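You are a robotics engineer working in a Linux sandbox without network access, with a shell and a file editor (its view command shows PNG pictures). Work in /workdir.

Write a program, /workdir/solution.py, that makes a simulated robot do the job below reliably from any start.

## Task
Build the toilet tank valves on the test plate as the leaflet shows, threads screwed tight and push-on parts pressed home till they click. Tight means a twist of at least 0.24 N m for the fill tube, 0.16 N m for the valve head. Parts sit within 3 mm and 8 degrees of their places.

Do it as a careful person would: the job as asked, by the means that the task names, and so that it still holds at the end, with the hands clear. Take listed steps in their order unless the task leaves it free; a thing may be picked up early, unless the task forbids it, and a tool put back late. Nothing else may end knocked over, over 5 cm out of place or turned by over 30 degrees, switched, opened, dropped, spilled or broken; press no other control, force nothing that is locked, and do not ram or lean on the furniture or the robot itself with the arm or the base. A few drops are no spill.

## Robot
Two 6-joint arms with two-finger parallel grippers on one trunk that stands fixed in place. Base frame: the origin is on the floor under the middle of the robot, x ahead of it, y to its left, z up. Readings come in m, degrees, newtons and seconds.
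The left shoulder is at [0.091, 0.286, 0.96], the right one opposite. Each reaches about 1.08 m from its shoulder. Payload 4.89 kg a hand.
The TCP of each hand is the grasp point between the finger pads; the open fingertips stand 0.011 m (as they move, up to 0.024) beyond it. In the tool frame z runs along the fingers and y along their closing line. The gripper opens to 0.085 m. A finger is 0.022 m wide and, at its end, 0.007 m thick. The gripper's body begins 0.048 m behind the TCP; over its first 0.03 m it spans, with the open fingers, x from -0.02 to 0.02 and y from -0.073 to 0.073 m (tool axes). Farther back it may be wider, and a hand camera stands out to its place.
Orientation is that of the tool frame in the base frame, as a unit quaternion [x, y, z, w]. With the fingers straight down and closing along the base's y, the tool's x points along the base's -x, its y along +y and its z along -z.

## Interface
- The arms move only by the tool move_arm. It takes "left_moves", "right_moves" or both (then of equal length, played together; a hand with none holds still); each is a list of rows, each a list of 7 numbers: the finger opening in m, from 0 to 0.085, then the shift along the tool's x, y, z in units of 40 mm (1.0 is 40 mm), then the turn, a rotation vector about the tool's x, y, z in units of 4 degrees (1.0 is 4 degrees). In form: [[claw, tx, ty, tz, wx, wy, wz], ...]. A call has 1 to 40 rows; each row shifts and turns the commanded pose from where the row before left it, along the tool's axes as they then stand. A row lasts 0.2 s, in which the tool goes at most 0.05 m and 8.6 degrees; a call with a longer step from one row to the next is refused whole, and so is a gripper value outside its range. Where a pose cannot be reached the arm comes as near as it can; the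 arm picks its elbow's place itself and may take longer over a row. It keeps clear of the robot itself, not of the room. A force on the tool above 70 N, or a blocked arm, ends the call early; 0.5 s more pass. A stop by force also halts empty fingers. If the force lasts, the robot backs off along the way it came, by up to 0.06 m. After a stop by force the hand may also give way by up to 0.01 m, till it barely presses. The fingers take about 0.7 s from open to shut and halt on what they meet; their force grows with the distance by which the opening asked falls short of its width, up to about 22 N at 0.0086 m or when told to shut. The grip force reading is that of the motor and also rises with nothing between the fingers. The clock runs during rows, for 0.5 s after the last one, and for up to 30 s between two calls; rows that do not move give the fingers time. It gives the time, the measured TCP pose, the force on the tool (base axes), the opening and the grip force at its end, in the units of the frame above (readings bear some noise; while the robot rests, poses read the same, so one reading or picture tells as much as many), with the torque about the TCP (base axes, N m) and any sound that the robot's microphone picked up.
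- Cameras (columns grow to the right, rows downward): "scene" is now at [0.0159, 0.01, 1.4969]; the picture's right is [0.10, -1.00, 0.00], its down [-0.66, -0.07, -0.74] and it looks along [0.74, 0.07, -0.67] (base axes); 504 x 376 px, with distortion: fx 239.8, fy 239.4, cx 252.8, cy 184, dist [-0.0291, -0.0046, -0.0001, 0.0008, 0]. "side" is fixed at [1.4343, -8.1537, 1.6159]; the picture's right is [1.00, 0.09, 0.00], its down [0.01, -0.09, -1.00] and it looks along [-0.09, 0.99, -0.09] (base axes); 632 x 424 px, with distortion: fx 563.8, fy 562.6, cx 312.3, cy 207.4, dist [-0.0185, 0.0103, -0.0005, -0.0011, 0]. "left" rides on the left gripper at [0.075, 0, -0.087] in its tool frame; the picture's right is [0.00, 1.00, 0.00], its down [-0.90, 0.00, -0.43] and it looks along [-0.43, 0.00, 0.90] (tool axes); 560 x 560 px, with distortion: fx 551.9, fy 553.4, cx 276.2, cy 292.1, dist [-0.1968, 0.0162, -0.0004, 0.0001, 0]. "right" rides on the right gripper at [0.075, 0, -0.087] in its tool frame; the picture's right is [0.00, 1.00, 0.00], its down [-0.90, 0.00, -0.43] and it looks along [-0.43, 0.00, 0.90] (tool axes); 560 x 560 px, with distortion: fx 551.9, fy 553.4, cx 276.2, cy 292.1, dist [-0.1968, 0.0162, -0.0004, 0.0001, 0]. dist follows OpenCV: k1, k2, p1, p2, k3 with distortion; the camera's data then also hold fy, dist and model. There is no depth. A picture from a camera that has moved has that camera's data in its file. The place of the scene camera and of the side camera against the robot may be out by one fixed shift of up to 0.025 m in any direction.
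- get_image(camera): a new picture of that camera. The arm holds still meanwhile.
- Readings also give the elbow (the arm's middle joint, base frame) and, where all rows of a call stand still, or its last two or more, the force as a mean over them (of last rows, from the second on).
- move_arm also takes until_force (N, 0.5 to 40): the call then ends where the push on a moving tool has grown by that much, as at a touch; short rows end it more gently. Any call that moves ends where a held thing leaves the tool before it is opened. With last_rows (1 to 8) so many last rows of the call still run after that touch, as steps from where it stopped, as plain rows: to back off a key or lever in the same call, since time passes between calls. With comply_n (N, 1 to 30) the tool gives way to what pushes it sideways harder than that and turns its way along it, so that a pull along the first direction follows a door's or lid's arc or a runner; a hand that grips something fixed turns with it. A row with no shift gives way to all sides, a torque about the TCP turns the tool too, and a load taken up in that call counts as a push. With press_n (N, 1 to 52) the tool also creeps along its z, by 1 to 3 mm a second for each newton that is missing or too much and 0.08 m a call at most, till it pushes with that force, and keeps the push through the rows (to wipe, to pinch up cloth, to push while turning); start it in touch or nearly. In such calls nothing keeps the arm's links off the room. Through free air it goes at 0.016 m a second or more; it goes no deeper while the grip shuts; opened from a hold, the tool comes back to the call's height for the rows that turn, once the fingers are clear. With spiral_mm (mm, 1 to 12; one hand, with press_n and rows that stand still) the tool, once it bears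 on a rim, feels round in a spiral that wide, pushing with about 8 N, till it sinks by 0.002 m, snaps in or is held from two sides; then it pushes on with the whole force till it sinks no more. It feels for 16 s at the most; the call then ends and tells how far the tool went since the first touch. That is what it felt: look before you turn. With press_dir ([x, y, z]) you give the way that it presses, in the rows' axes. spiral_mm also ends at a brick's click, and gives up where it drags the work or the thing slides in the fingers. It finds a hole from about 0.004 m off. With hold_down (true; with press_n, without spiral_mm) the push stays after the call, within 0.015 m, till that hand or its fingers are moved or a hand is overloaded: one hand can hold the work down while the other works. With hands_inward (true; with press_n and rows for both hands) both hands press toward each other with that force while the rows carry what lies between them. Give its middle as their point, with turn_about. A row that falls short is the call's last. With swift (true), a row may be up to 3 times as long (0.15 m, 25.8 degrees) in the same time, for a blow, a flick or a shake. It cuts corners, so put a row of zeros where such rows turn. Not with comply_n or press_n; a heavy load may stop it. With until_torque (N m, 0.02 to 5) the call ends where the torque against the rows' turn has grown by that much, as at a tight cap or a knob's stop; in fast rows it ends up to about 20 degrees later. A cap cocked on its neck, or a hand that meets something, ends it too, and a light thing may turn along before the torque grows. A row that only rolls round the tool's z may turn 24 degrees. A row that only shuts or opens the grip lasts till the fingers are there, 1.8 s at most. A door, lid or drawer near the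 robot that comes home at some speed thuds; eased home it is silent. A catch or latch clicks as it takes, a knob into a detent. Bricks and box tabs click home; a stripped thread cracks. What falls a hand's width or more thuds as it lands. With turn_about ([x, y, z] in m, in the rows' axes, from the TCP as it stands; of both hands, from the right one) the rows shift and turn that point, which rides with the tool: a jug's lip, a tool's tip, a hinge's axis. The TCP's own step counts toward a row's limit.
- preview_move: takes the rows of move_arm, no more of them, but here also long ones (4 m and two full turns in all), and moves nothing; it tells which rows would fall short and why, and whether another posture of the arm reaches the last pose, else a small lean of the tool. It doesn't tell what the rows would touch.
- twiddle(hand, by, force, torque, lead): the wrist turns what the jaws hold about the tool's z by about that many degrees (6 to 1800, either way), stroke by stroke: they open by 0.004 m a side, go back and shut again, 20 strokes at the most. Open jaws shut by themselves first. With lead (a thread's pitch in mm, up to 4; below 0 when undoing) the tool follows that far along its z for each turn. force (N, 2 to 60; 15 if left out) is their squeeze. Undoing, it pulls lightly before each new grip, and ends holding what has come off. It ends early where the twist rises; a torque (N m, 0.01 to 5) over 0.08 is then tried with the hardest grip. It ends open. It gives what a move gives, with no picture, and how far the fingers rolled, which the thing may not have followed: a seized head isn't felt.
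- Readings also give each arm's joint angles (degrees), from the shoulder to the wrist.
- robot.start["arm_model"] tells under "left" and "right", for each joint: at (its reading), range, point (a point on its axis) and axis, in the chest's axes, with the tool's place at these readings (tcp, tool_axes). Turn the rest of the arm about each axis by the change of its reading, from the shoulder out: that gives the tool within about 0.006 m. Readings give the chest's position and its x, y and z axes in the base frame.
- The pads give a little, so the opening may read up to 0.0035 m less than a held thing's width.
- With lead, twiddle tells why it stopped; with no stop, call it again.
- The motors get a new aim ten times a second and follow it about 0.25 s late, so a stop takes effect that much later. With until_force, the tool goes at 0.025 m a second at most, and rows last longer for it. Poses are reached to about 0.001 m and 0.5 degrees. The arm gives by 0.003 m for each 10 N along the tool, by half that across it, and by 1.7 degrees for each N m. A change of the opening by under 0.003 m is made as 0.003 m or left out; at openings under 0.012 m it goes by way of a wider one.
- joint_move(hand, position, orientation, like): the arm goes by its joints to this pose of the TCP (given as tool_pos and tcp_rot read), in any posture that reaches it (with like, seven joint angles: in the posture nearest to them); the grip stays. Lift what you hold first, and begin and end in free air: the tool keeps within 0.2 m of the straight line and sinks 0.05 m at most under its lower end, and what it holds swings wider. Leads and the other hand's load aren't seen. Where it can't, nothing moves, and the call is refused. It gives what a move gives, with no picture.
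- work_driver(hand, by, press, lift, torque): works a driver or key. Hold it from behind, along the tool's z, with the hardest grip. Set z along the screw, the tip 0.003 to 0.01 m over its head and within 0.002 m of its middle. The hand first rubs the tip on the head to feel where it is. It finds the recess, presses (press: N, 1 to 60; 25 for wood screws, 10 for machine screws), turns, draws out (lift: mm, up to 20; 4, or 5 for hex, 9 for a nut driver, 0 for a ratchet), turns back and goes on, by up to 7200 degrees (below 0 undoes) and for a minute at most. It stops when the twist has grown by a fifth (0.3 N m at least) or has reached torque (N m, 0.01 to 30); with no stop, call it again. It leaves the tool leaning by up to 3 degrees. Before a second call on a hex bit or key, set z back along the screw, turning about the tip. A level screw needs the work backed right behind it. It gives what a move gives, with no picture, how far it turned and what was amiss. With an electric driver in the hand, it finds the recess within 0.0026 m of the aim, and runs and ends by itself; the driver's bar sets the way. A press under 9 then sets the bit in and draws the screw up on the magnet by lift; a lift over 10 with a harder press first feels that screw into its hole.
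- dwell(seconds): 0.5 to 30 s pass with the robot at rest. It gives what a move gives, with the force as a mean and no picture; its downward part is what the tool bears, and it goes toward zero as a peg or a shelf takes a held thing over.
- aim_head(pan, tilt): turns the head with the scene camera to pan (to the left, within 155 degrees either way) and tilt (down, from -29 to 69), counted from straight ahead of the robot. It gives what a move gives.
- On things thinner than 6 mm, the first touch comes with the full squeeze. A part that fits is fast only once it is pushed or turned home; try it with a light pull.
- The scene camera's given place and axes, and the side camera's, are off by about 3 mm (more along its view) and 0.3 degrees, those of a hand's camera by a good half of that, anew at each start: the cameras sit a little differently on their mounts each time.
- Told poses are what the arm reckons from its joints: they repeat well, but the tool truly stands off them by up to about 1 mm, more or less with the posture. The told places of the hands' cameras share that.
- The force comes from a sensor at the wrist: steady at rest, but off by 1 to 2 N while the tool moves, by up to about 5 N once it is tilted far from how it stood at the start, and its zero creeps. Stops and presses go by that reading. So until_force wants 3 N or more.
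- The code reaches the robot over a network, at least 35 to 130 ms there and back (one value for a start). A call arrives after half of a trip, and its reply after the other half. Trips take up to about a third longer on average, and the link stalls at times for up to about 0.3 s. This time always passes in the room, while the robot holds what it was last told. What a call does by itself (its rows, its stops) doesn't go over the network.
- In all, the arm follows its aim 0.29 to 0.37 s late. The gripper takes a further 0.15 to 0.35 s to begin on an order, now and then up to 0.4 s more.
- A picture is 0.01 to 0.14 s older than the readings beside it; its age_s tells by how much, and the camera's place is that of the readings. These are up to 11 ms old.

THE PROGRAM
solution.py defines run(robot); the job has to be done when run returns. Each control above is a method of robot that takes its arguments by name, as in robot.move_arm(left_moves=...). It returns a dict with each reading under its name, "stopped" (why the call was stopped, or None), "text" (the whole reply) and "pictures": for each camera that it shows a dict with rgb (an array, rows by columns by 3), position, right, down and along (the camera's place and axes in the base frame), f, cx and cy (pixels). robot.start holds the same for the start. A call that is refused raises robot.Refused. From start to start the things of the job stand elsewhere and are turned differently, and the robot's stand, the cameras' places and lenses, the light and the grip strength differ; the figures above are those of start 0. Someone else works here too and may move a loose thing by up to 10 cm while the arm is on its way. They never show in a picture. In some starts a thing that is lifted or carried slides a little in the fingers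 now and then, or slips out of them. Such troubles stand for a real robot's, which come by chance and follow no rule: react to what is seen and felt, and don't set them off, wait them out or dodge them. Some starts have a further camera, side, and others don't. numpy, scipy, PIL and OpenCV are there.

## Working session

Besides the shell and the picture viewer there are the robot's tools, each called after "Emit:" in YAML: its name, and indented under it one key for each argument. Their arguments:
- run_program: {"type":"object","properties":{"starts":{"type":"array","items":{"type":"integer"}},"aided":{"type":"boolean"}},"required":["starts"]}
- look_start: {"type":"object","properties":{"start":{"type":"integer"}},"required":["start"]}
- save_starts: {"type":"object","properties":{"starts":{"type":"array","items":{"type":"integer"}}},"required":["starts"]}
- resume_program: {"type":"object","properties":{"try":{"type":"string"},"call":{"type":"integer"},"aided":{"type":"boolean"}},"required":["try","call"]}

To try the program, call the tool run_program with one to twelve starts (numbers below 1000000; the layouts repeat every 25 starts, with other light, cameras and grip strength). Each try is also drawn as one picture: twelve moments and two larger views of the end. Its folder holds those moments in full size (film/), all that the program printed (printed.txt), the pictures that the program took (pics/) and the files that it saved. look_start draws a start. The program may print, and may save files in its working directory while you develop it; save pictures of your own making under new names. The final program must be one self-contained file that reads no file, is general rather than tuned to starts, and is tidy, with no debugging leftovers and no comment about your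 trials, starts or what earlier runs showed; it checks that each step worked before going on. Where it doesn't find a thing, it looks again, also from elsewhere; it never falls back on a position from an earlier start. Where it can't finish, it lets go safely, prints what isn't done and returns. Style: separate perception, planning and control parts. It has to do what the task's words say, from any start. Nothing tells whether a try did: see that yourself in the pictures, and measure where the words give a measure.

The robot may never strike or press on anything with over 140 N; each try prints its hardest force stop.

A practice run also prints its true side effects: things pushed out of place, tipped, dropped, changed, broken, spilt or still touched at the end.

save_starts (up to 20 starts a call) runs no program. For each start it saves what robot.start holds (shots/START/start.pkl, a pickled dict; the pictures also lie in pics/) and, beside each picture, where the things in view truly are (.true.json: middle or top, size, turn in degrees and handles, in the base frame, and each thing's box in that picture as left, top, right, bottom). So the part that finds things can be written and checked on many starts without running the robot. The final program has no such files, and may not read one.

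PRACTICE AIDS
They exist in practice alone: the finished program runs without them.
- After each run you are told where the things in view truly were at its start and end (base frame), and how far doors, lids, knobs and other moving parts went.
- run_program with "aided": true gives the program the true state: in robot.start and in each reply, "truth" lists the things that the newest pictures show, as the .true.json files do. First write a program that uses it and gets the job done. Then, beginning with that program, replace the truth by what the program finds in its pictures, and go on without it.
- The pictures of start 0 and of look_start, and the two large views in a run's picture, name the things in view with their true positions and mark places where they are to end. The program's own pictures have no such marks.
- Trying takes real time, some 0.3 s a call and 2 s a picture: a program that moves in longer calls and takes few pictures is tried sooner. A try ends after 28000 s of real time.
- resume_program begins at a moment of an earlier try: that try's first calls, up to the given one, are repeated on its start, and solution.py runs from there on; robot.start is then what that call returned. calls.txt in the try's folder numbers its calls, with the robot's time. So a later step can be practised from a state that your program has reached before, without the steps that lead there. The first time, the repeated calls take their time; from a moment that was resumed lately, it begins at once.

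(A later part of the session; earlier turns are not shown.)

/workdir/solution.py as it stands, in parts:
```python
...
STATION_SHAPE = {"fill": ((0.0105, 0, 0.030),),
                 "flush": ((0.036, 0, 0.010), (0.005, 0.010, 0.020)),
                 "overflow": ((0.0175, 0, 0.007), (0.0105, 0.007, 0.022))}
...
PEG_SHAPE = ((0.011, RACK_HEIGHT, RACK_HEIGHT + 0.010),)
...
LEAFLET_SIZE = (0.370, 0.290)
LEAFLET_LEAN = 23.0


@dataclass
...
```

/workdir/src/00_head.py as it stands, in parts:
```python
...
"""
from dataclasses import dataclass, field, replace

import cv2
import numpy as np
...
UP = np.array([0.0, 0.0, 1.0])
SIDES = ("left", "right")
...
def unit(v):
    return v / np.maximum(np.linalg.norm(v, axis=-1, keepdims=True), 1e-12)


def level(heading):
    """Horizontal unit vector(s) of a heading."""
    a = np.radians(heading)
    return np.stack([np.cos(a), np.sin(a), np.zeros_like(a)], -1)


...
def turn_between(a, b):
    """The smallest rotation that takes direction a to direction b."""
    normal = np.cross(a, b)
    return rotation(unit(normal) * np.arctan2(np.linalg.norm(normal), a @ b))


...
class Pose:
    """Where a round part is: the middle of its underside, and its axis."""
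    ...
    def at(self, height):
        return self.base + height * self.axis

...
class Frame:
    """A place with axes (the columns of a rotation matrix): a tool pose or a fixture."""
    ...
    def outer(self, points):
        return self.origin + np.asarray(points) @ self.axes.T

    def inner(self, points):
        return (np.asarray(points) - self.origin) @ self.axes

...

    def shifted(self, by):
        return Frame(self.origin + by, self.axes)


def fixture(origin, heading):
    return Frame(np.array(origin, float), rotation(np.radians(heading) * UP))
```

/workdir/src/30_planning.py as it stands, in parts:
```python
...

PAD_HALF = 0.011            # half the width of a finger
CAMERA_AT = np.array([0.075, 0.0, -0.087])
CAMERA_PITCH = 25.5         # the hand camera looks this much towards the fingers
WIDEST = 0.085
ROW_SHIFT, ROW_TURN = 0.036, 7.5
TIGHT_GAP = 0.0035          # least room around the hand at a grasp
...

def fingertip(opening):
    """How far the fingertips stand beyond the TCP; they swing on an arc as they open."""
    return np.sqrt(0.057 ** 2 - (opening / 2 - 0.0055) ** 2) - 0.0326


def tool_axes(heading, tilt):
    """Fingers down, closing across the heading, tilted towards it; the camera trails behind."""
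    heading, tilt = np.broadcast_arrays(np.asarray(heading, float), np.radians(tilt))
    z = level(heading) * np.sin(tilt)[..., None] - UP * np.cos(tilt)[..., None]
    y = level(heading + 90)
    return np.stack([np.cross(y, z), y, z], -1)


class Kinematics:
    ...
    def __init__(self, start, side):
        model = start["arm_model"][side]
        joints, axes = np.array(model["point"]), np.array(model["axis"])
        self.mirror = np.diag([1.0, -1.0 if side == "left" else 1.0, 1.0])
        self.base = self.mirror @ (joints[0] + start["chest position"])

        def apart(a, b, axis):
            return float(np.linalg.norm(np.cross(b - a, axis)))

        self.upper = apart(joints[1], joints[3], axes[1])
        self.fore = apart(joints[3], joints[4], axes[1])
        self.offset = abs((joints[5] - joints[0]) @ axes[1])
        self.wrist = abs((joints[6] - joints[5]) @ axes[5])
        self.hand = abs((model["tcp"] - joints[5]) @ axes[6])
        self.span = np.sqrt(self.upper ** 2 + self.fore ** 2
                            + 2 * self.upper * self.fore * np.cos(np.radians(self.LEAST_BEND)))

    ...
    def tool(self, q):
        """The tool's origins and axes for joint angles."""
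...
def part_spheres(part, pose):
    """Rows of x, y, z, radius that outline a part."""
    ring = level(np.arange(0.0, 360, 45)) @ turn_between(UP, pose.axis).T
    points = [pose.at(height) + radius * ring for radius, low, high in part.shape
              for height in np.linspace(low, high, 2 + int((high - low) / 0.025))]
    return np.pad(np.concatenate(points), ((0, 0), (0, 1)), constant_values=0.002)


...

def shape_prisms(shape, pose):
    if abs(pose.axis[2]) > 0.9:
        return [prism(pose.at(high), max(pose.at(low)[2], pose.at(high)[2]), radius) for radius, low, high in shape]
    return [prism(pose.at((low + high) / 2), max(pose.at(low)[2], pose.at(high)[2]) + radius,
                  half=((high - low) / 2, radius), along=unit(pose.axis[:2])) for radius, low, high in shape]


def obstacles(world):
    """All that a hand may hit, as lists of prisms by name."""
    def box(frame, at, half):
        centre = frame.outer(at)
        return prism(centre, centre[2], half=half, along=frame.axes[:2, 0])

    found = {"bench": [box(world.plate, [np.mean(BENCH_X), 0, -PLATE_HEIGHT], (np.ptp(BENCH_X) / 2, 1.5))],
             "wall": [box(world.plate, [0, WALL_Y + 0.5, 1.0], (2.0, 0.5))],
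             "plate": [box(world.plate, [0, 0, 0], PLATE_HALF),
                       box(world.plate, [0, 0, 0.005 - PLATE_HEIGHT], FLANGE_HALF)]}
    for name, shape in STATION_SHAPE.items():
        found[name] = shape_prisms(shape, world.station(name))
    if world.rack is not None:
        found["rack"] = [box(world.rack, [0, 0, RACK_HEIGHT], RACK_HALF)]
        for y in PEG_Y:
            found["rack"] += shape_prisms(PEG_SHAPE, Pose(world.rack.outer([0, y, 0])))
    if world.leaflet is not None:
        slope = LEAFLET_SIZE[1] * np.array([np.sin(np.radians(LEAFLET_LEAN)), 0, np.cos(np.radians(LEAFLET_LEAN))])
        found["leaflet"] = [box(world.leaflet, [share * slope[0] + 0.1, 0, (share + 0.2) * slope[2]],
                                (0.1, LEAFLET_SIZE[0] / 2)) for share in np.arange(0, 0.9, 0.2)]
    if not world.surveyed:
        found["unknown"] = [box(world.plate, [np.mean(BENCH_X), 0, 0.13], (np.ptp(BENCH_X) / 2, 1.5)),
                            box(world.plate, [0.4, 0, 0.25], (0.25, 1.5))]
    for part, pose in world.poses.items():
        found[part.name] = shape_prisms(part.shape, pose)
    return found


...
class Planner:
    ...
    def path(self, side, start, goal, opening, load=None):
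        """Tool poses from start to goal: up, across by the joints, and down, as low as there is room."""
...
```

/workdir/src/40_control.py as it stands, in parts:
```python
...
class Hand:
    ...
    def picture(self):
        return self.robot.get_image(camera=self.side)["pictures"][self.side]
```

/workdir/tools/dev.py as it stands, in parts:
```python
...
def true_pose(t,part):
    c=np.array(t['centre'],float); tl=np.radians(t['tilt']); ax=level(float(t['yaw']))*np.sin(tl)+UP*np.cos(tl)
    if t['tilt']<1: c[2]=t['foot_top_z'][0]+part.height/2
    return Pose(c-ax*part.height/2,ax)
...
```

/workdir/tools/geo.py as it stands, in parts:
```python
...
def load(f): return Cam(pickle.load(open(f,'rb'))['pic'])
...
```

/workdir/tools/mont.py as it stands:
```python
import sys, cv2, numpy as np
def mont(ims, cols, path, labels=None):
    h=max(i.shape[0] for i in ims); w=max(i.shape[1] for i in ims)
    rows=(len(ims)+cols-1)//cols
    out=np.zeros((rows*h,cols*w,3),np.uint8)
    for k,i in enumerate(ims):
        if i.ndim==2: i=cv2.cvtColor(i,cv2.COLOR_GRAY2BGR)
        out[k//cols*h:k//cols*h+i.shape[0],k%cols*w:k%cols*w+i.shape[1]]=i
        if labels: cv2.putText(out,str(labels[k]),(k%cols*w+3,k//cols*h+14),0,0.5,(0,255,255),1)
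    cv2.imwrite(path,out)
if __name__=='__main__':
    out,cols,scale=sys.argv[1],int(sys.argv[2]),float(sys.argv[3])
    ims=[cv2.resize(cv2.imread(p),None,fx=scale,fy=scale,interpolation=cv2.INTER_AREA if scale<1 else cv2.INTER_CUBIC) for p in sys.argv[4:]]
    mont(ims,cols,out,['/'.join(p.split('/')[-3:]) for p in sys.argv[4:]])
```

View /workdir/tmp/m.png

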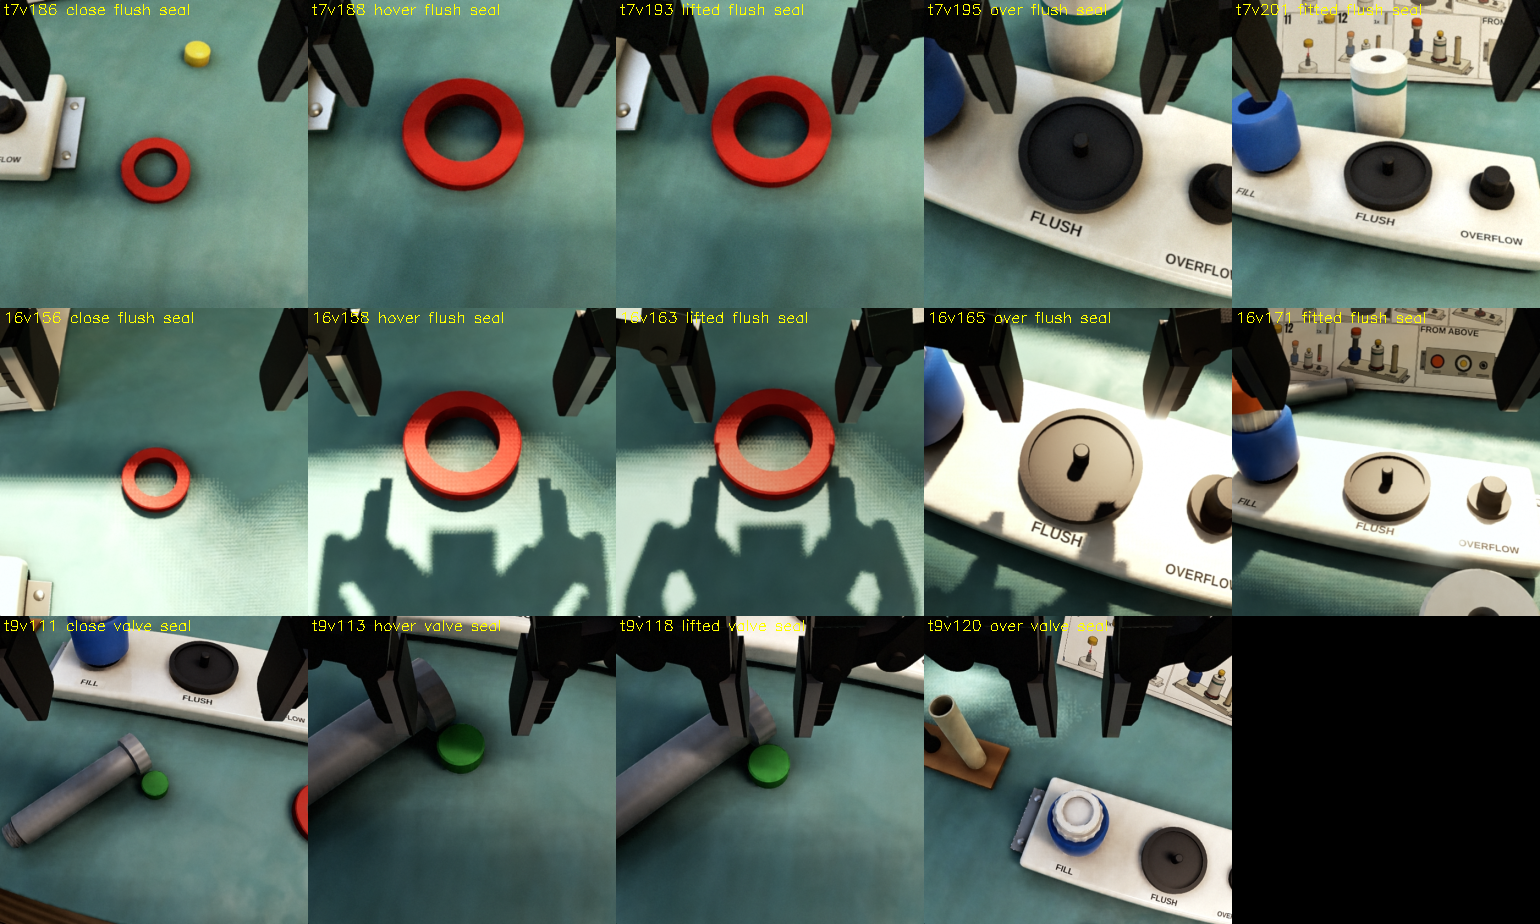

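```bash
cd /workdir; python - <<'E'
import glob,pickle,cv2,sys,os,numpy as np
sys.path.insert(0,'tools')
from mont import mont
ims=[];lb=[]
for run,tags in (('011_start0',['lifted shank','lifted fill','lifted valve head','lifted valve cap','lifted stop']),('013_start12',['hover float','hover guide','hover flush can','hover shank']),('013_start7',['over flush seal']),('013_start16',['over guide']),('013_start10',['over shank'])):
  for tag in tags:
    for f in sorted(glob.glob('runs/%s/v*.pkl'%run)):
        d=pickle.load(open(f,'rb'))
        if tag in d['tag'] and d['side']!='scene':
            im=cv2.imread(f[:-3]+'png')[::-1,::-1][:,100:480]; ims.append(((im/255.)**0.55*255).astype(np.uint8)); lb.append(d['tag']); break
mont(ims,4,'tmp/m.png',lb)
E
```

```text
(no output)
```

View /workdir/tmp/m.png

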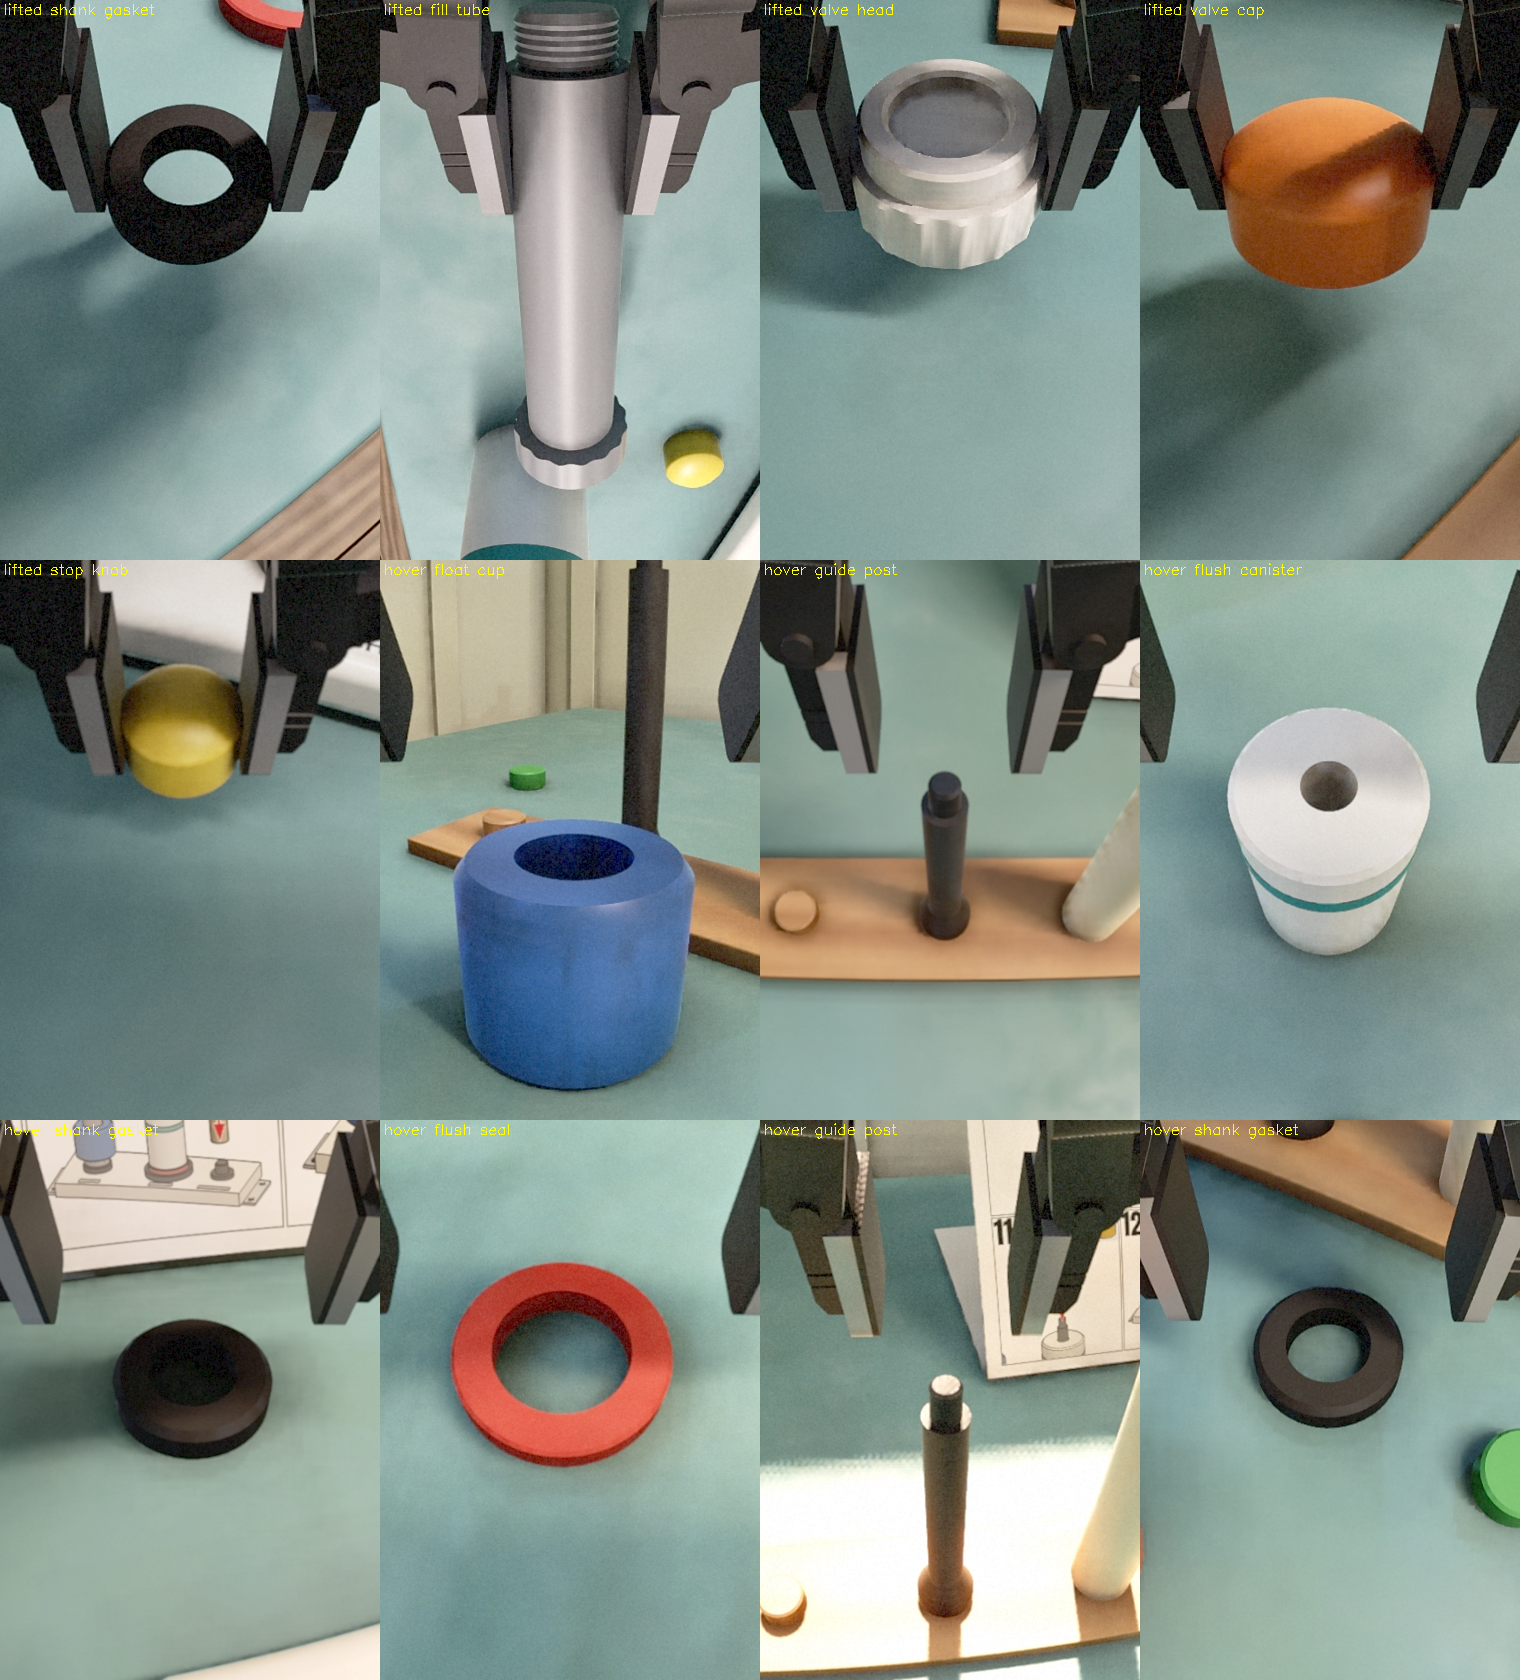

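```bash
cd /workdir; cat > src/10_things.py <<'E'
# ======================================================================================
# The things
# ======================================================================================

class Solid:
    """A body of revolution: the corners (radius, height, in mm) of half its cross-section.

    They run from the underside outwards, up the outside and back over the top.
    `marks` are further circles that show on it.
    """

    def __init__(self, *corners, marks=()):
        self.corners = np.array(corners, float) / 1000
        self.marks = np.array(marks, float).reshape(-1, 2) / 1000
        self.radius, self.height = self.corners.max(0)
        self.sides = np.roll(self.corners, -1, 0) - self.corners
        self.normals = unit(self.sides[:, ::-1] * (1, -1))
        self.sections = [(max(r, r + dr), h, h + dh) for (r, h), (dr, dh) in zip(self.corners, self.sides) if dh > 0]


@dataclass(frozen=True, eq=False)
class Part:
    """A round part, and how it is fitted. Heights of the fit count from the plate's top."""
    name: str
    colour: str
    solid: Solid
    width: float            # diameter where the fingers take it
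    band: tuple             # heights between which they take it
    station: str
    entry: float            # height of its underside where it first meets its seat
    home: float             # height of its underside when it is fitted
    sunk: float = 0.0       # how much of it is then out of the fingers' reach
    soft: bool = False
    clicks: bool = False    # it is pushed on till it clicks
    twist: float = 0.0      # torque (N m) to screw it tight with; 0 if it has no thread

    @property
    def height(self):
        return self.solid.height

    @property
    def radius(self):
        return self.solid.radius


GASKET = Part("shank gasket", "black",
              Solid((11.3, 0), (20.5, 0), (20.5, 7), (17.5, 10), (11.3, 10)),
              0.041, (0, 0.010), "fill", 0.030, 0.0, soft=True)
FILL_TUBE = Part("fill tube", "grey",
                 Solid((11, 0), (17.5, 0), (17.5, 12), (13.5, 12), (13.5, 122), (11, 122), (11, 135), (7, 135),
                       (7, 20), (11, 20)),
                 0.027, (0.075, 0.100), "fill", 0.030, 0.010, twist=0.32)
FLOAT = Part("float cup", "blue",
             Solid((15, 0), (25, 0), (28, 3), (28, 44), (25, 48), (15, 48)),
             0.056, (0.030, 0.036), "fill", 0.145, 0.022)
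HEAD = Part("valve head", "white",
            Solid((11, 0), (21.5, 0), (21.5, 14), (19, 16), (19, 24), (17.5, 26), (13, 26), (13, 22), (0, 22),
                  (0, 12), (11, 12)),
            0.044, (0.001, 0.016), "fill", 0.145, 0.133, twist=0.21)
VALVE_SEAL = Part("valve seal", "green",
                  Solid((0, 0), (12, 0), (12, 10.5), (10.5, 12), (0, 12)),
                  0.024, (0, 0.012), "fill", 0.159, 0.155, sunk=0.002, soft=True)
CAP = Part("valve cap", "orange",
           Solid((20, 0), (23, 0), (23, 17), (19, 21), (10, 23), (0, 23), (0, 18), (20, 18)),
           0.046, (0.001, 0.018), "fill", 0.167, 0.150, clicks=True)
FLUSH_SEAL = Part("flush seal", "red",
                  Solid((18, 0), (29, 0), (29, 10), (18, 10)),
                  0.058, (0, 0.010), "flush", 0.020, 0.006, sunk=0.0015, soft=True)
POST = Part("guide post", "black",
            Solid((5, 0), (11.5, 0), (11.5, 12), (7, 18), (7, 113), (4.5, 113), (4.5, 125), (0, 125), (0, 12),
                  (5, 12)),
            0.014, (0.075, 0.095), "flush", 0.020, 0.006, clicks=True)
CANISTER = Part("flush canister", "white",
                Solid((8, 0), (24, 0), (27.5, 5), (27.5, 82), (25, 85), (8, 85), marks=((27.5, 55), (27.5, 63))),
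                0.055, (0.060, 0.070), "flush", 0.131, 0.016)
KNOB = Part("stop knob", "yellow",
            Solid((5, 0), (14, 0), (14, 12), (11, 16), (5, 18), (0, 18), (0, 12), (5, 12)),
            0.028, (0.001, 0.014), "flush", 0.131, 0.119, clicks=True)
OVERFLOW = Part("overflow tube", "cream",
                Solid((11, 0), (13.5, 0), (13.5, 120), (11, 120)),
                0.027, (0.085, 0.105), "overflow", 0.022, 0.006, clicks=True)
LEAFLET_ORDER = (GASKET, FILL_TUBE, FLOAT, HEAD, VALVE_SEAL, CAP, FLUSH_SEAL, POST, CANISTER, KNOB, OVERFLOW)

# The plate's frame lies in the middle of its top; x points away from its labels, y towards "fill".
PLATE_HALF = (0.053, 0.143)
PLATE_HEIGHT = 0.026
FLANGE_HALF = (0.038, 0.162)
STATION_Y = {"fill": 0.095, "flush": -0.015, "overflow": -0.100}
STATION_SOLID = {"fill": Solid((0, 0), (10.5, 0), (10.5, 28), (0, 28)),
                 "flush": Solid((0, 0), (35.5, 0), (35.5, 10), (31, 10), (31, 6), (4.5, 6), (4.5, 18), (0, 18)),
                 "overflow": Solid((0, 0), (17.5, 0), (17.5, 6), (10.5, 6), (10.5, 22), (0, 22))}
# The bench that the plate is screwed to, in the plate's frame, and how far an arm may go beside it.
BENCH_X = (-0.25, 0.52)
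BENCH_Y = (-0.65, 0.65)
WALL_Y = 0.715
# The rack's frame lies under the guide post, on the bench; its pegs stand along y.
RACK_HALF = (0.030, 0.105)
RACK_HEIGHT = 0.008
PEG_Y = (-0.070, 0.0, 0.070)
PEG = Solid((0, 0), (11, 0), (11, 10), (0, 10))
# The leaflet's frame lies in the middle of its lower edge; it leans back along x.
LEAFLET_SIZE = (0.370, 0.290)
LEAFLET_LEAN = 23.0


@dataclass
class World:
    """What is known of the bench."""
    plate: Frame
    rack: Frame = None
    leaflet: Frame = None
    poses: dict = field(default_factory=dict)       # part -> Pose, for all that are not in a hand
    fitted: list = field(default_factory=list)
    surveyed: bool = False

    @property
    def bench_z(self):
        return self.plate.origin[2] - PLATE_HEIGHT

    def station(self, name, height=0.0):
        return Pose(self.plate.outer([0, STATION_Y[name], height]))

    def place_of(self, part):
        return self.station(part.station, part.home)


E
python - <<'E'
s=open('/workdir/src/30_planning.py').read()
s=s.replace("for radius, low, high in part.shape","for radius, low, high in part.solid.sections")
s=s.replace("def shape_prisms(shape, pose):","def solid_prisms(solid, pose):").replace("for radius, low, high in shape]","for radius, low, high in solid.sections]")
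s=s.replace("for name, shape in STATION_SHAPE.items():\n        found[name] = shape_prisms(shape,","for name, solid in STATION_SOLID.items():\n        found[name] = solid_prisms(solid,")
s=s.replace("shape_prisms(PEG_SHAPE, Pose(world.rack.outer([0, y, 0])))","solid_prisms(PEG, Pose(world.rack.outer([0, y, RACK_HEIGHT])))")
s=s.replace("shape_prisms(part.shape, pose)","solid_prisms(part.solid, pose)")
a=s.index("def fingertip(opening):"); b=s.index("def tool_axes(")
ft=s[a:b]; s=s[:a]+s[b:]
consts='''PAD_HALF = 0.011            # half the width of a finger
CAMERA_AT = np.array([0.075, 0.0, -0.087])
CAMERA_PITCH = 25.5         # the hand camera looks this much towards the fingers
WIDEST = 0.085
'''
s=s.replace(consts,'')
open('/workdir/src/30_planning.py','w').write(s)
t=open('/workdir/src/10_things.py').read()
t=t.replace('''LEAFLET_LEAN = 23.0

''','''LEAFLET_LEAN = 23.0
# The hand, in the tool's frame.
'''+consts+'\n\n'+ft[:-1])
open('/workdir/src/10_things.py','w').write(t)
h=open('/workdir/src/00_head.py').read()
h=h.replace("from dataclasses import dataclass, field, replace\n","from dataclasses import dataclass, field\nfrom functools import cached_property, lru_cache\n")
open('/workdir/src/00_head.py','w').write(h)
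E
cat > src/20_perception.py <<'E'
# ======================================================================================
# Perception
# ======================================================================================

class View:
    """A picture of a hand camera, with the fingers masked out.

    `mount` is the camera's true place in the frame of its told place.
    """

    def __init__(self, picture, tool, opening, mount=None):
        u, _, vt = np.linalg.svd(np.array([picture[key] for key in ("right", "down", "along")], float).T)
        self.told = Frame(np.array(picture["position"], float), u @ vt)
        self.focal = np.array([picture["f"], picture.get("fy", picture["f"])])
        self.centre = np.array([picture["cx"], picture["cy"]])
        self.distortion = np.array(picture.get("dist", np.zeros(5)), float)
        self.rgb = np.asarray(picture["rgb"])
        self.tool, self.opening = tool, opening
        self.camera = self.told if mount is None else self.told.compose(mount)

    def project(self, points, camera=None):
        """Pixels of points, as complex numbers; far off the picture for what the lens can't show."""
        local = (camera or self.camera).inner(points)
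        depth = np.maximum(local[..., 2], 1e-4)
        x, y = local[..., 0] / depth, local[..., 1] / depth
        k1, k2, p1, p2, k3 = self.distortion
        rr = x * x + y * y
        stretch = 1 + rr * (k1 + rr * (k2 + rr * k3))
        u = (x * stretch + 2 * p1 * x * y + p2 * (rr + 2 * x * x)) * self.focal[0] + self.centre[0]
        v = (y * stretch + 2 * p2 * x * y + p1 * (rr + 2 * y * y)) * self.focal[1] + self.centre[1]
        return np.where(rr < 1.2, u + 1j * v, -1e3)

    def read(self, image, pixels):
        """An image's values at the nearest pixels."""
        rows, columns = image.shape[:2]
        return image[np.clip(pixels.imag + 0.5, 0, rows - 1).astype(int),
                     np.clip(pixels.real + 0.5, 0, columns - 1).astype(int)]

    @cached_property
    def free(self):
        """Where neither the picture's border nor a finger is."""
        mask = np.zeros(self.rgb.shape[:2], np.uint8)
        mask[3:-3, 3:-3] = 1
        end = fingertip(self.opening)
        for sign in (-1, 1):
            for half, out, back in ((0.012, (-0.001, 0.009), (-0.001, 0.04)), (0.009, (0, 0.016), (0.004, 0.04)),
                                    (0.015, (0.004, 0.04), (0.027, 0.05)), (0.020, (0.004, 0.06), (0.04, 0.06))):
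                x, y, z = np.meshgrid((-half, half), sign * (self.opening / 2 + np.linspace(*out, 4)),
                                      end - np.linspace(*back, 4))
                pixels = self.project(self.tool.outer(np.stack([x, y, z], -1).reshape(-1, 3)))
                corners = np.array([(p.real, p.imag) for p in pixels if p != -1e3], np.int32)
                if len(corners):
                    cv2.fillConvexPoly(mask, cv2.convexHull(corners), 0)
        return mask.astype(bool)

    def sees(self, points):
        return self.read(self.free, self.project(points))

    @cached_property
    def tones(self):
        """The smoothed picture on a nearly logarithmic scale, on which shade does not weaken edges."""
        return np.log(cv2.GaussianBlur(self.rgb.astype(np.float32), (0, 0), 1.0) + 24)

    @cached_property
    def edges(self):
        """For each pixel the direction across the nearest edge, doubled, and up to 1 long."""
        across, down = (cv2.Sobel(self.tones, -1, *order, scale=1 / 8) for order in ((1, 0), (0, 1)))
        cosine, sine, power = (cv2.GaussianBlur(image.sum(-1), (0, 0), 1.3) for image in
                               (across ** 2 - down ** 2, 2 * across * down, across ** 2 + down ** 2))
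        return (cosine + 1j * sine) / (power + 0.03 ** 2) * self.free

    def nearest_edges(self, pixels, normals, reach):
        """How far along its normal each pixel lies from the likeliest edge, and how clear that is (0 to 1)."""
        steps = np.arange(-np.ceil(2 * reach) - 3, np.ceil(2 * reach) + 4) / 2
        spots = pixels[:, None] + normals[:, None] * steps
        tones = sum(cv2.remap(self.tones, (spots + aside * normals[:, None]).real.astype(np.float32),
                              (spots + aside * normals[:, None]).imag.astype(np.float32), cv2.INTER_LINEAR)
                    for aside in (-1.5j, 0, 1.5j)) / 3
        slope = np.linalg.norm(tones[:, 2:] - tones[:, :-2], axis=-1)
        slope = (slope[:, :-2] + 2 * slope[:, 1:-1] + slope[:, 2:]) / 4
        before, here, after, steps = slope[:, :-2], slope[:, 1:-1], slope[:, 2:], steps[3:-3]
        agreement = (self.read(self.edges, spots[:, 3:-3]) * np.conj(normals[:, None]) ** 2).real
        clarity = np.clip(1.5 * agreement, 0, 1) * (here > before) * (here >= after)
        pick = (np.arange(len(pixels)), (clarity * np.sqrt(here) * np.exp(-(steps / reach) ** 2)).argmax(1))
        bend = np.minimum(before[pick] + after[pick] - 2 * here[pick], -1e-9)
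        return steps[pick[1]] + np.clip((before[pick] - after[pick]) / (4 * bend), -0.5, 0.5), clarity[pick]


@lru_cache(maxsize=None)
def cross_section(solid):
    """The inside of a solid, by height and radius in tenths of a millimetre."""
    image = np.zeros((int(solid.height * 1e4) + 5, int(solid.radius * 1e4) + 5), np.uint8)
    cv2.fillPoly(image, [np.round(solid.corners * 1e4).astype(np.int32) + (0, 2)], 1)
    return cv2.erode(image, np.ones((5, 5), np.uint8)).astype(bool)


def hidden(solid, points, eye):
    """Which points the solid hides from an eye, all in a frame at its base with z along its axis."""
    rays = unit(eye - points)
    span = np.minimum(2.1 * solid.radius / np.maximum(np.hypot(rays[:, 0], rays[:, 1]), 1e-6),
                      solid.height / np.maximum(abs(rays[:, 2]), 1e-6))
    middle = np.maximum(((solid.height / 2 * UP - points) * rays).sum(-1) - span, 0)
    way = points[:, None] + rays[:, None] * (middle[:, None] + span[:, None] * np.linspace(0, 1.42, 40) ** 2)[..., None]
    image = cross_section(solid)
    rows = np.clip(way[..., 2] * 1e4 + 2.5, 0, image.shape[0] - 1).astype(int)
    columns = np.minimum(np.hypot(way[..., 0], way[..., 1]) * 1e4 + 0.5, image.shape[1] - 1).astype(int)
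    return image[rows, columns].any(1)


def outline(solid, out, up):
    """The edges that an eye at (out, 0, up) sees on a solid: points, their tangents, and points of its skin."""
    points, tangents, skin = [], [], []
    circles = list(zip(solid.corners, np.roll(solid.normals, 1, 0), solid.normals))
    for (r, h), first, second in circles + [(mark, None, None) for mark in solid.marks]:
        spokes = level(np.linspace(0, 360, int(r / 0.0004), endpoint=False))
        sight = np.stack([out * spokes[:, 0] - r, np.full(len(spokes), up - h)], -1)
        if first is None:
            shown = sight[:, 0] > 0.2 * out
        else:
            bend = first[0] * second[1] - first[1] * second[0]
            shown = (bend > 0) & (((sight @ first > 0) != (sight @ second > 0)) | (sight @ first > 0) & (bend > 0.9))
        points.append(r * spokes[shown] + h * UP)
        tangents.append(np.cross(UP, spokes[shown]))
    for (r, h), side, (outward, upward) in zip(solid.corners, solid.sides, solid.normals):
        length = np.linalg.norm(side)
        rings = np.array([r, h]) + side * ((np.arange(int(length / 0.003)) + 0.5) / max(int(length / 0.003), 1))[:, None]
        grazing = (outward * r - upward * (up - h)) / max(outward * out, 1e-9)
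        if outward > 0 and abs(grazing) < 1:
            for spoke in level(np.degrees(np.arccos(grazing)) * np.array([-1, 1])):
                points.append(rings[:, :1] * spoke + rings[:, 1:] * UP)
                tangents.append(np.tile((side[0] * spoke + side[1] * UP) / length, (len(rings), 1)))
        for radius, height in rings[len(rings) % 3 // 2::3] if outward >= 0 else ():
            spokes = level(np.linspace(0, 360, 1 + int(radius / 0.001), endpoint=False))
            facing = outward * (out * spokes[:, 0] - radius) + upward * (up - height)
            skin.append(radius * spokes[facing > 0.3 * np.hypot(out, up - height)] + height * UP)
    points, tangents, skin = (np.concatenate(rows) for rows in (points, tangents, skin))
    eye = np.array([out, 0.0, up])
    shown = ~hidden(solid, points, eye)
    return points[shown], tangents[shown], skin[~hidden(solid, skin, eye)]


def facing_axes(axes, towards):
    """Frames' axes with z along the given ones and x pointing as nearly as can be in a direction."""
    y = unit(np.cross(axes, towards + (1e-7, 2e-7, 0)))
    return np.stack([np.cross(y, axes), y, axes], -1)


def seen_outline(view, solid, pose, camera=None):
    """The outline of a solid at a pose in a view, in the base frame."""
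    eye = (camera or view.camera).origin
    frame = Frame(pose.base, facing_axes(pose.axis, eye - pose.base))
    points, tangents, skin = outline(solid, *frame.inner(eye)[::2])
    return frame.outer(points), tangents @ frame.axes.T, frame.outer(skin)


def align(scene, spread, reaches=(0.003, 0.002, 0.001, 0.0006, 0.0006), cover=()):
    """Fits outlines to pictures; gives the best parameters and the share of the outlines that then lie on edges.

    scene(parameters) lists (view, camera, solid, pose). The parameters start at 0 and are expected within
    `spread` of it. Edges are sought within `reaches`, a step each. `cover` lists (solid, pose) in the way.
    """
    spread = np.asarray(spread, float)
    values, support = np.zeros(len(spread)), 0.0
    for reach in reaches:
        nudged = [scene(values + 1e-3 * spread * (np.arange(len(spread)) == i)) for i in range(len(spread))]
        slopes, misses, weights, hits = [], [], [], []
        for k, (view, camera, solid, pose) in enumerate(scene(values)):
            points, tangents, _ = seen_outline(view, solid, pose, camera)
            pixels = view.project(points, camera)
            shown = view.read(view.free, pixels) & ~covered(points, camera.origin, cover)
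            if shown.sum() < 6:
                continue
            points, pixels = points[shown], pixels[shown]
            along = view.project(points + 1e-4 * tangents[shown], camera) - pixels
            normals = 1j * along / np.maximum(abs(along), 1e-9)
            scale = view.focal[0] / np.linalg.norm(pose.at(solid.height / 2) - camera.origin)
            miss, clarity = view.nearest_edges(pixels, normals, max(reach * scale, 1.5))
            moved = []
            for _, other_camera, _, other in (items[k] for items in nudged):
                shifted = other.base + (points - pose.base) @ turn_between(pose.axis, other.axis).T
                moved.append(((view.project(shifted, other_camera) - pixels) * np.conj(normals)).real / 1e-3)
            slopes.append(np.array(moved).T / scale)
            misses.append(miss / scale)
            weights.append(clarity)
            hits.append(clarity * (abs(miss) < max(0.0006 * scale, 1.3)))
        if not slopes:
            return values, 0.0
        slopes, misses, weights = (np.concatenate(rows) for rows in (slopes, misses, weights))
        support, step = float(np.concatenate(hits).mean()), np.zeros(len(spread))
        for tolerance in (reach, reach / 2, reach / 3, reach / 3):
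            trust = weights / (1 + ((misses - slopes @ step) / tolerance) ** 2) / 0.0012 ** 2
            step = np.linalg.solve(slopes.T @ (slopes * trust[:, None]) + np.eye(len(spread)),
                                   slopes.T @ (trust * misses) - values / spread)
        values = values + step * spread
    return values, support


def covered(points, eye, cover):
    """Which points lie behind any of the (solid, pose) in `cover`."""
    behind = np.zeros(len(points), bool)
    for solid, pose in cover:
        frame = Frame(pose.base, facing_axes(pose.axis, eye - pose.base))
        behind |= hidden(solid, frame.inner(points), frame.inner(eye))
    return behind


E
python - <<'E'
h=open('/workdir/src/00_head.py').read()
h=h.replace('''    def shifted(self, by):''','''    def compose(self, other):
        return Frame(self.outer(other.origin), self.axes @ other.axes)

    def shifted(self, by):''')
open('/workdir/src/00_head.py','w').write(h)
E
cat > tools/lib.py <<'E'
import sys,glob,pickle,os,time,json
sys.path.insert(0,'/workdir/tools')
from mont import mont
exec(''.join(open('/workdir/'+f).read() for f in ['src/00_head.py','src/10_things.py','src/20_perception.py','src/30_planning.py','tools/dev.py']))
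np.set_printoptions(suppress=True,linewidth=200,precision=2)
PARTS={p.name:p for p in LEAFLET_ORDER}
def recs(pat):
    for f in sorted(glob.glob('/workdir/runs/%s/v*.pkl'%pat)):
        d=pickle.load(open(f,'rb'))
        if d['side'] in SIDES: d['f']=f; d['run']=f.split('/')[-2]; yield d
def view_of(d,mount=None):
    p=dict(d['pic']); p['rgb']=cv2.imread(d['f'][:-3]+'png')[...,::-1].copy(); r=d['read']; s=d['side']
    return View(p,Frame(np.array(r[s+'_tool_pos'],float),Rotation.from_quat(r[s+'_tcp_rot']).as_matrix()),r[s+'_width'],mount)
def draw(v,items,zoom=1,crop=None,mask=False,gamma=0.6):
    im=((v.rgb[...,::-1]/255.)**gamma*255).astype(np.uint8).copy()
    if mask: im[~v.free]=im[~v.free]//2+np.array([0,0,90],np.uint8)
    c0=0
    if crop is not None:
        c=v.project(crop[0]); r=crop[1]; c0=complex(int(c.real)-r,int(c.imag)-r)
        im=cv2.warpAffine(im,np.array([[1,0,-c0.real],[0,1,-c0.imag]]),(2*r,2*r))
    im=cv2.resize(im,None,fx=zoom,fy=zoom,interpolation=cv2.INTER_CUBIC)
    for solid,pose in items:
        P,T,S=seen_outline(v,solid,pose)
        for q in v.project(P):
            q=(q-c0+0.5+0.5j)*zoom-0.5-0.5j; cv2.circle(im,(int(round(q.real*8)),int(round(q.imag*8))),10,(255,0,255),-1,cv2.LINE_AA,3)
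    return im[::-1,::-1].copy()
def true_plate(run):
    for d in recs(run):
        t=d['truth'].get('guide post')
        if t:
            p=t['centre']; hd=t['yaw']+90; return fixture(fixture([p[0],p[1],0.74],hd).outer([-0.05,-0.32,0.026]),hd)
E
cat > tools/t1.py <<'E'
from lib import *
ims=[];lb=[]
for d in recs('012_start13'):
    if d['tag'].startswith('close'):
        part=PARTS[d['tag'][6:]]; v=view_of(d); p0=true_pose(d['truth'][part.name],part)
        if part is FILL_TUBE: continue
        t0=time.time(); f=lambda x:Pose(p0.base+[x[0],x[1],0])
        x,s=align(lambda x:[(v,v.camera,part.solid,f(x))],[.01,.01]); print(part.name,x*1000,s,time.time()-t0)
        r=int(max(part.radius*1.2,part.height*0.4)*2200)+8
        ims.append(draw(v,[(part.solid,f(x))],200/r,(f(x).at(part.height/2),r))); lb.append(part.name)
    if d['tag']=='plate' and not ims:
        v=view_of(d); pl=true_plate('012_start13'); w=World(pl)
        ims.append(draw(v,[(STATION_SOLID[k],w.station(k)) for k in STATION_Y],400/560,mask=True)); lb.append('plate')
for d in recs('011_start0'):
    if d['tag']=='lifted valve head': v=view_of(d); ims.append(draw(v,[(HEAD.solid,true_pose(d['truth']['valve head'],HEAD))],400/560,mask=True)); lb.append('held')
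mont(ims,4,'tmp/m.png',lb)
E
PYTHONPATH=tools python tools/t1.py
```

```text
Traceback (most recent call last):
  File "/workdir/tools/t1.py", line 1, in <module>
    from lib import *
  File "/workdir/tools/lib.py", line 3, in <module>
    from mont import mont
  File "/workdir/tools/mont.py", line 1, in <module>
    import sys, cv2, numpy as np
ModuleNotFoundError: No module named 'cv2'
```

View /workdir/tmp/m.png

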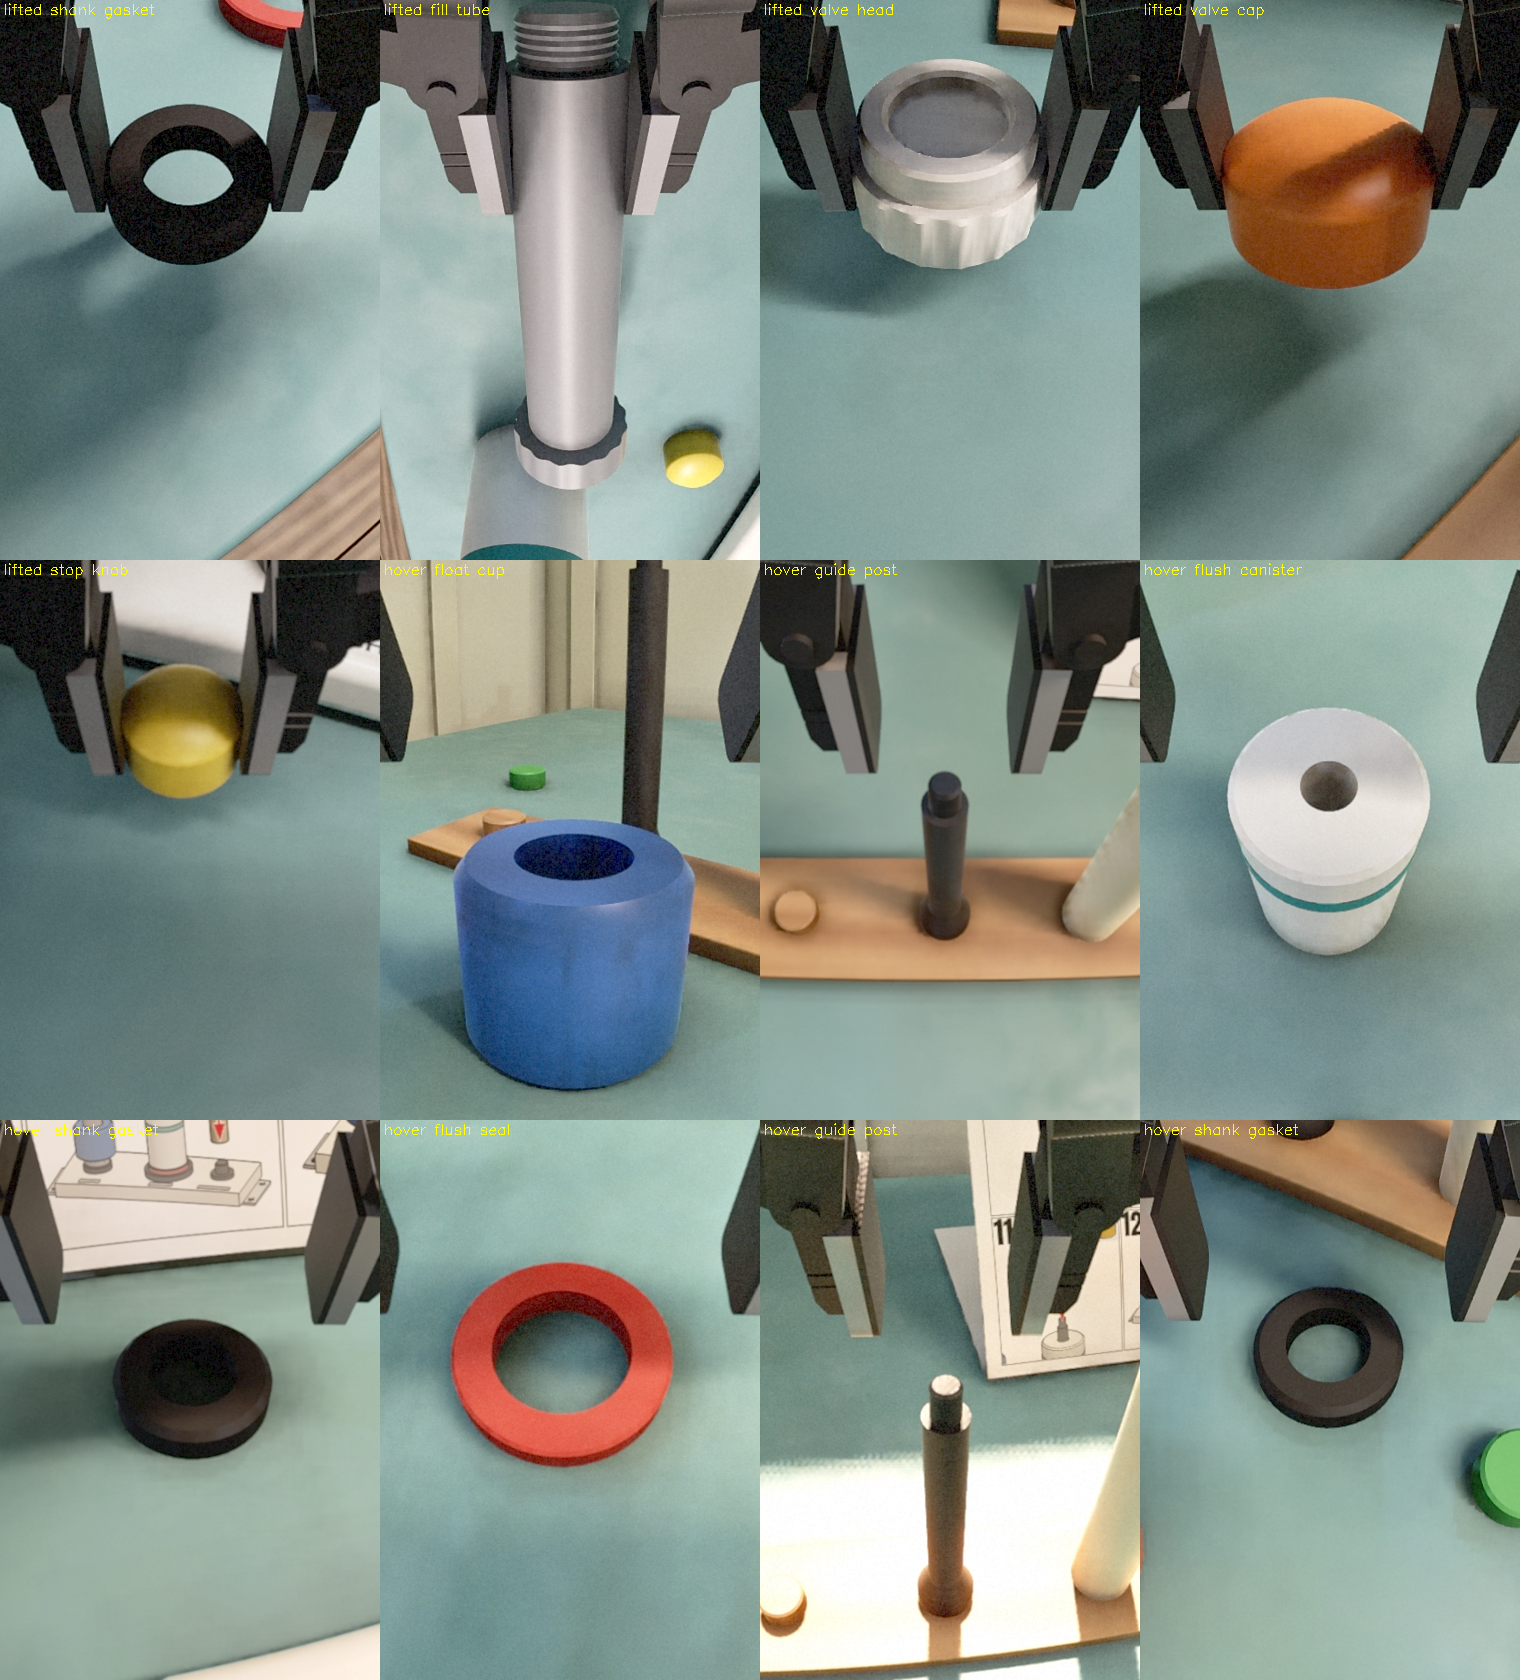

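```bash
cd /workdir; python tools/t1.py
```

```text
valve head [-1.99 -1.65] 0.5192976579224762 0.05219578742980957
guide post [-2.14 -1.65] 0.8059240276774683 0.04984879493713379
valve cap [-2.15 -1.11] 0.5522388059701493 0.040956735610961914
overflow tube [-1.67 -1.24] 0.9666245736143776 0.05476188659667969
shank gasket [-1.49 -2.22] 0.5954104814393348 0.0396578311920166
valve seal [-1.8  0. ] 0.89351244811911 0.0381777286529541
float cup [-2.88  0.13] 0.5034965034965035 0.04071450233459473
stop knob [-1.33  0.91] 1.0 0.039396047592163086
flush seal [-1.45  0.5 ] 0.5919540229885057 0.040111541748046875
flush canister [-0.2   1.23] 0.6049875480059811 0.04421281814575195
```

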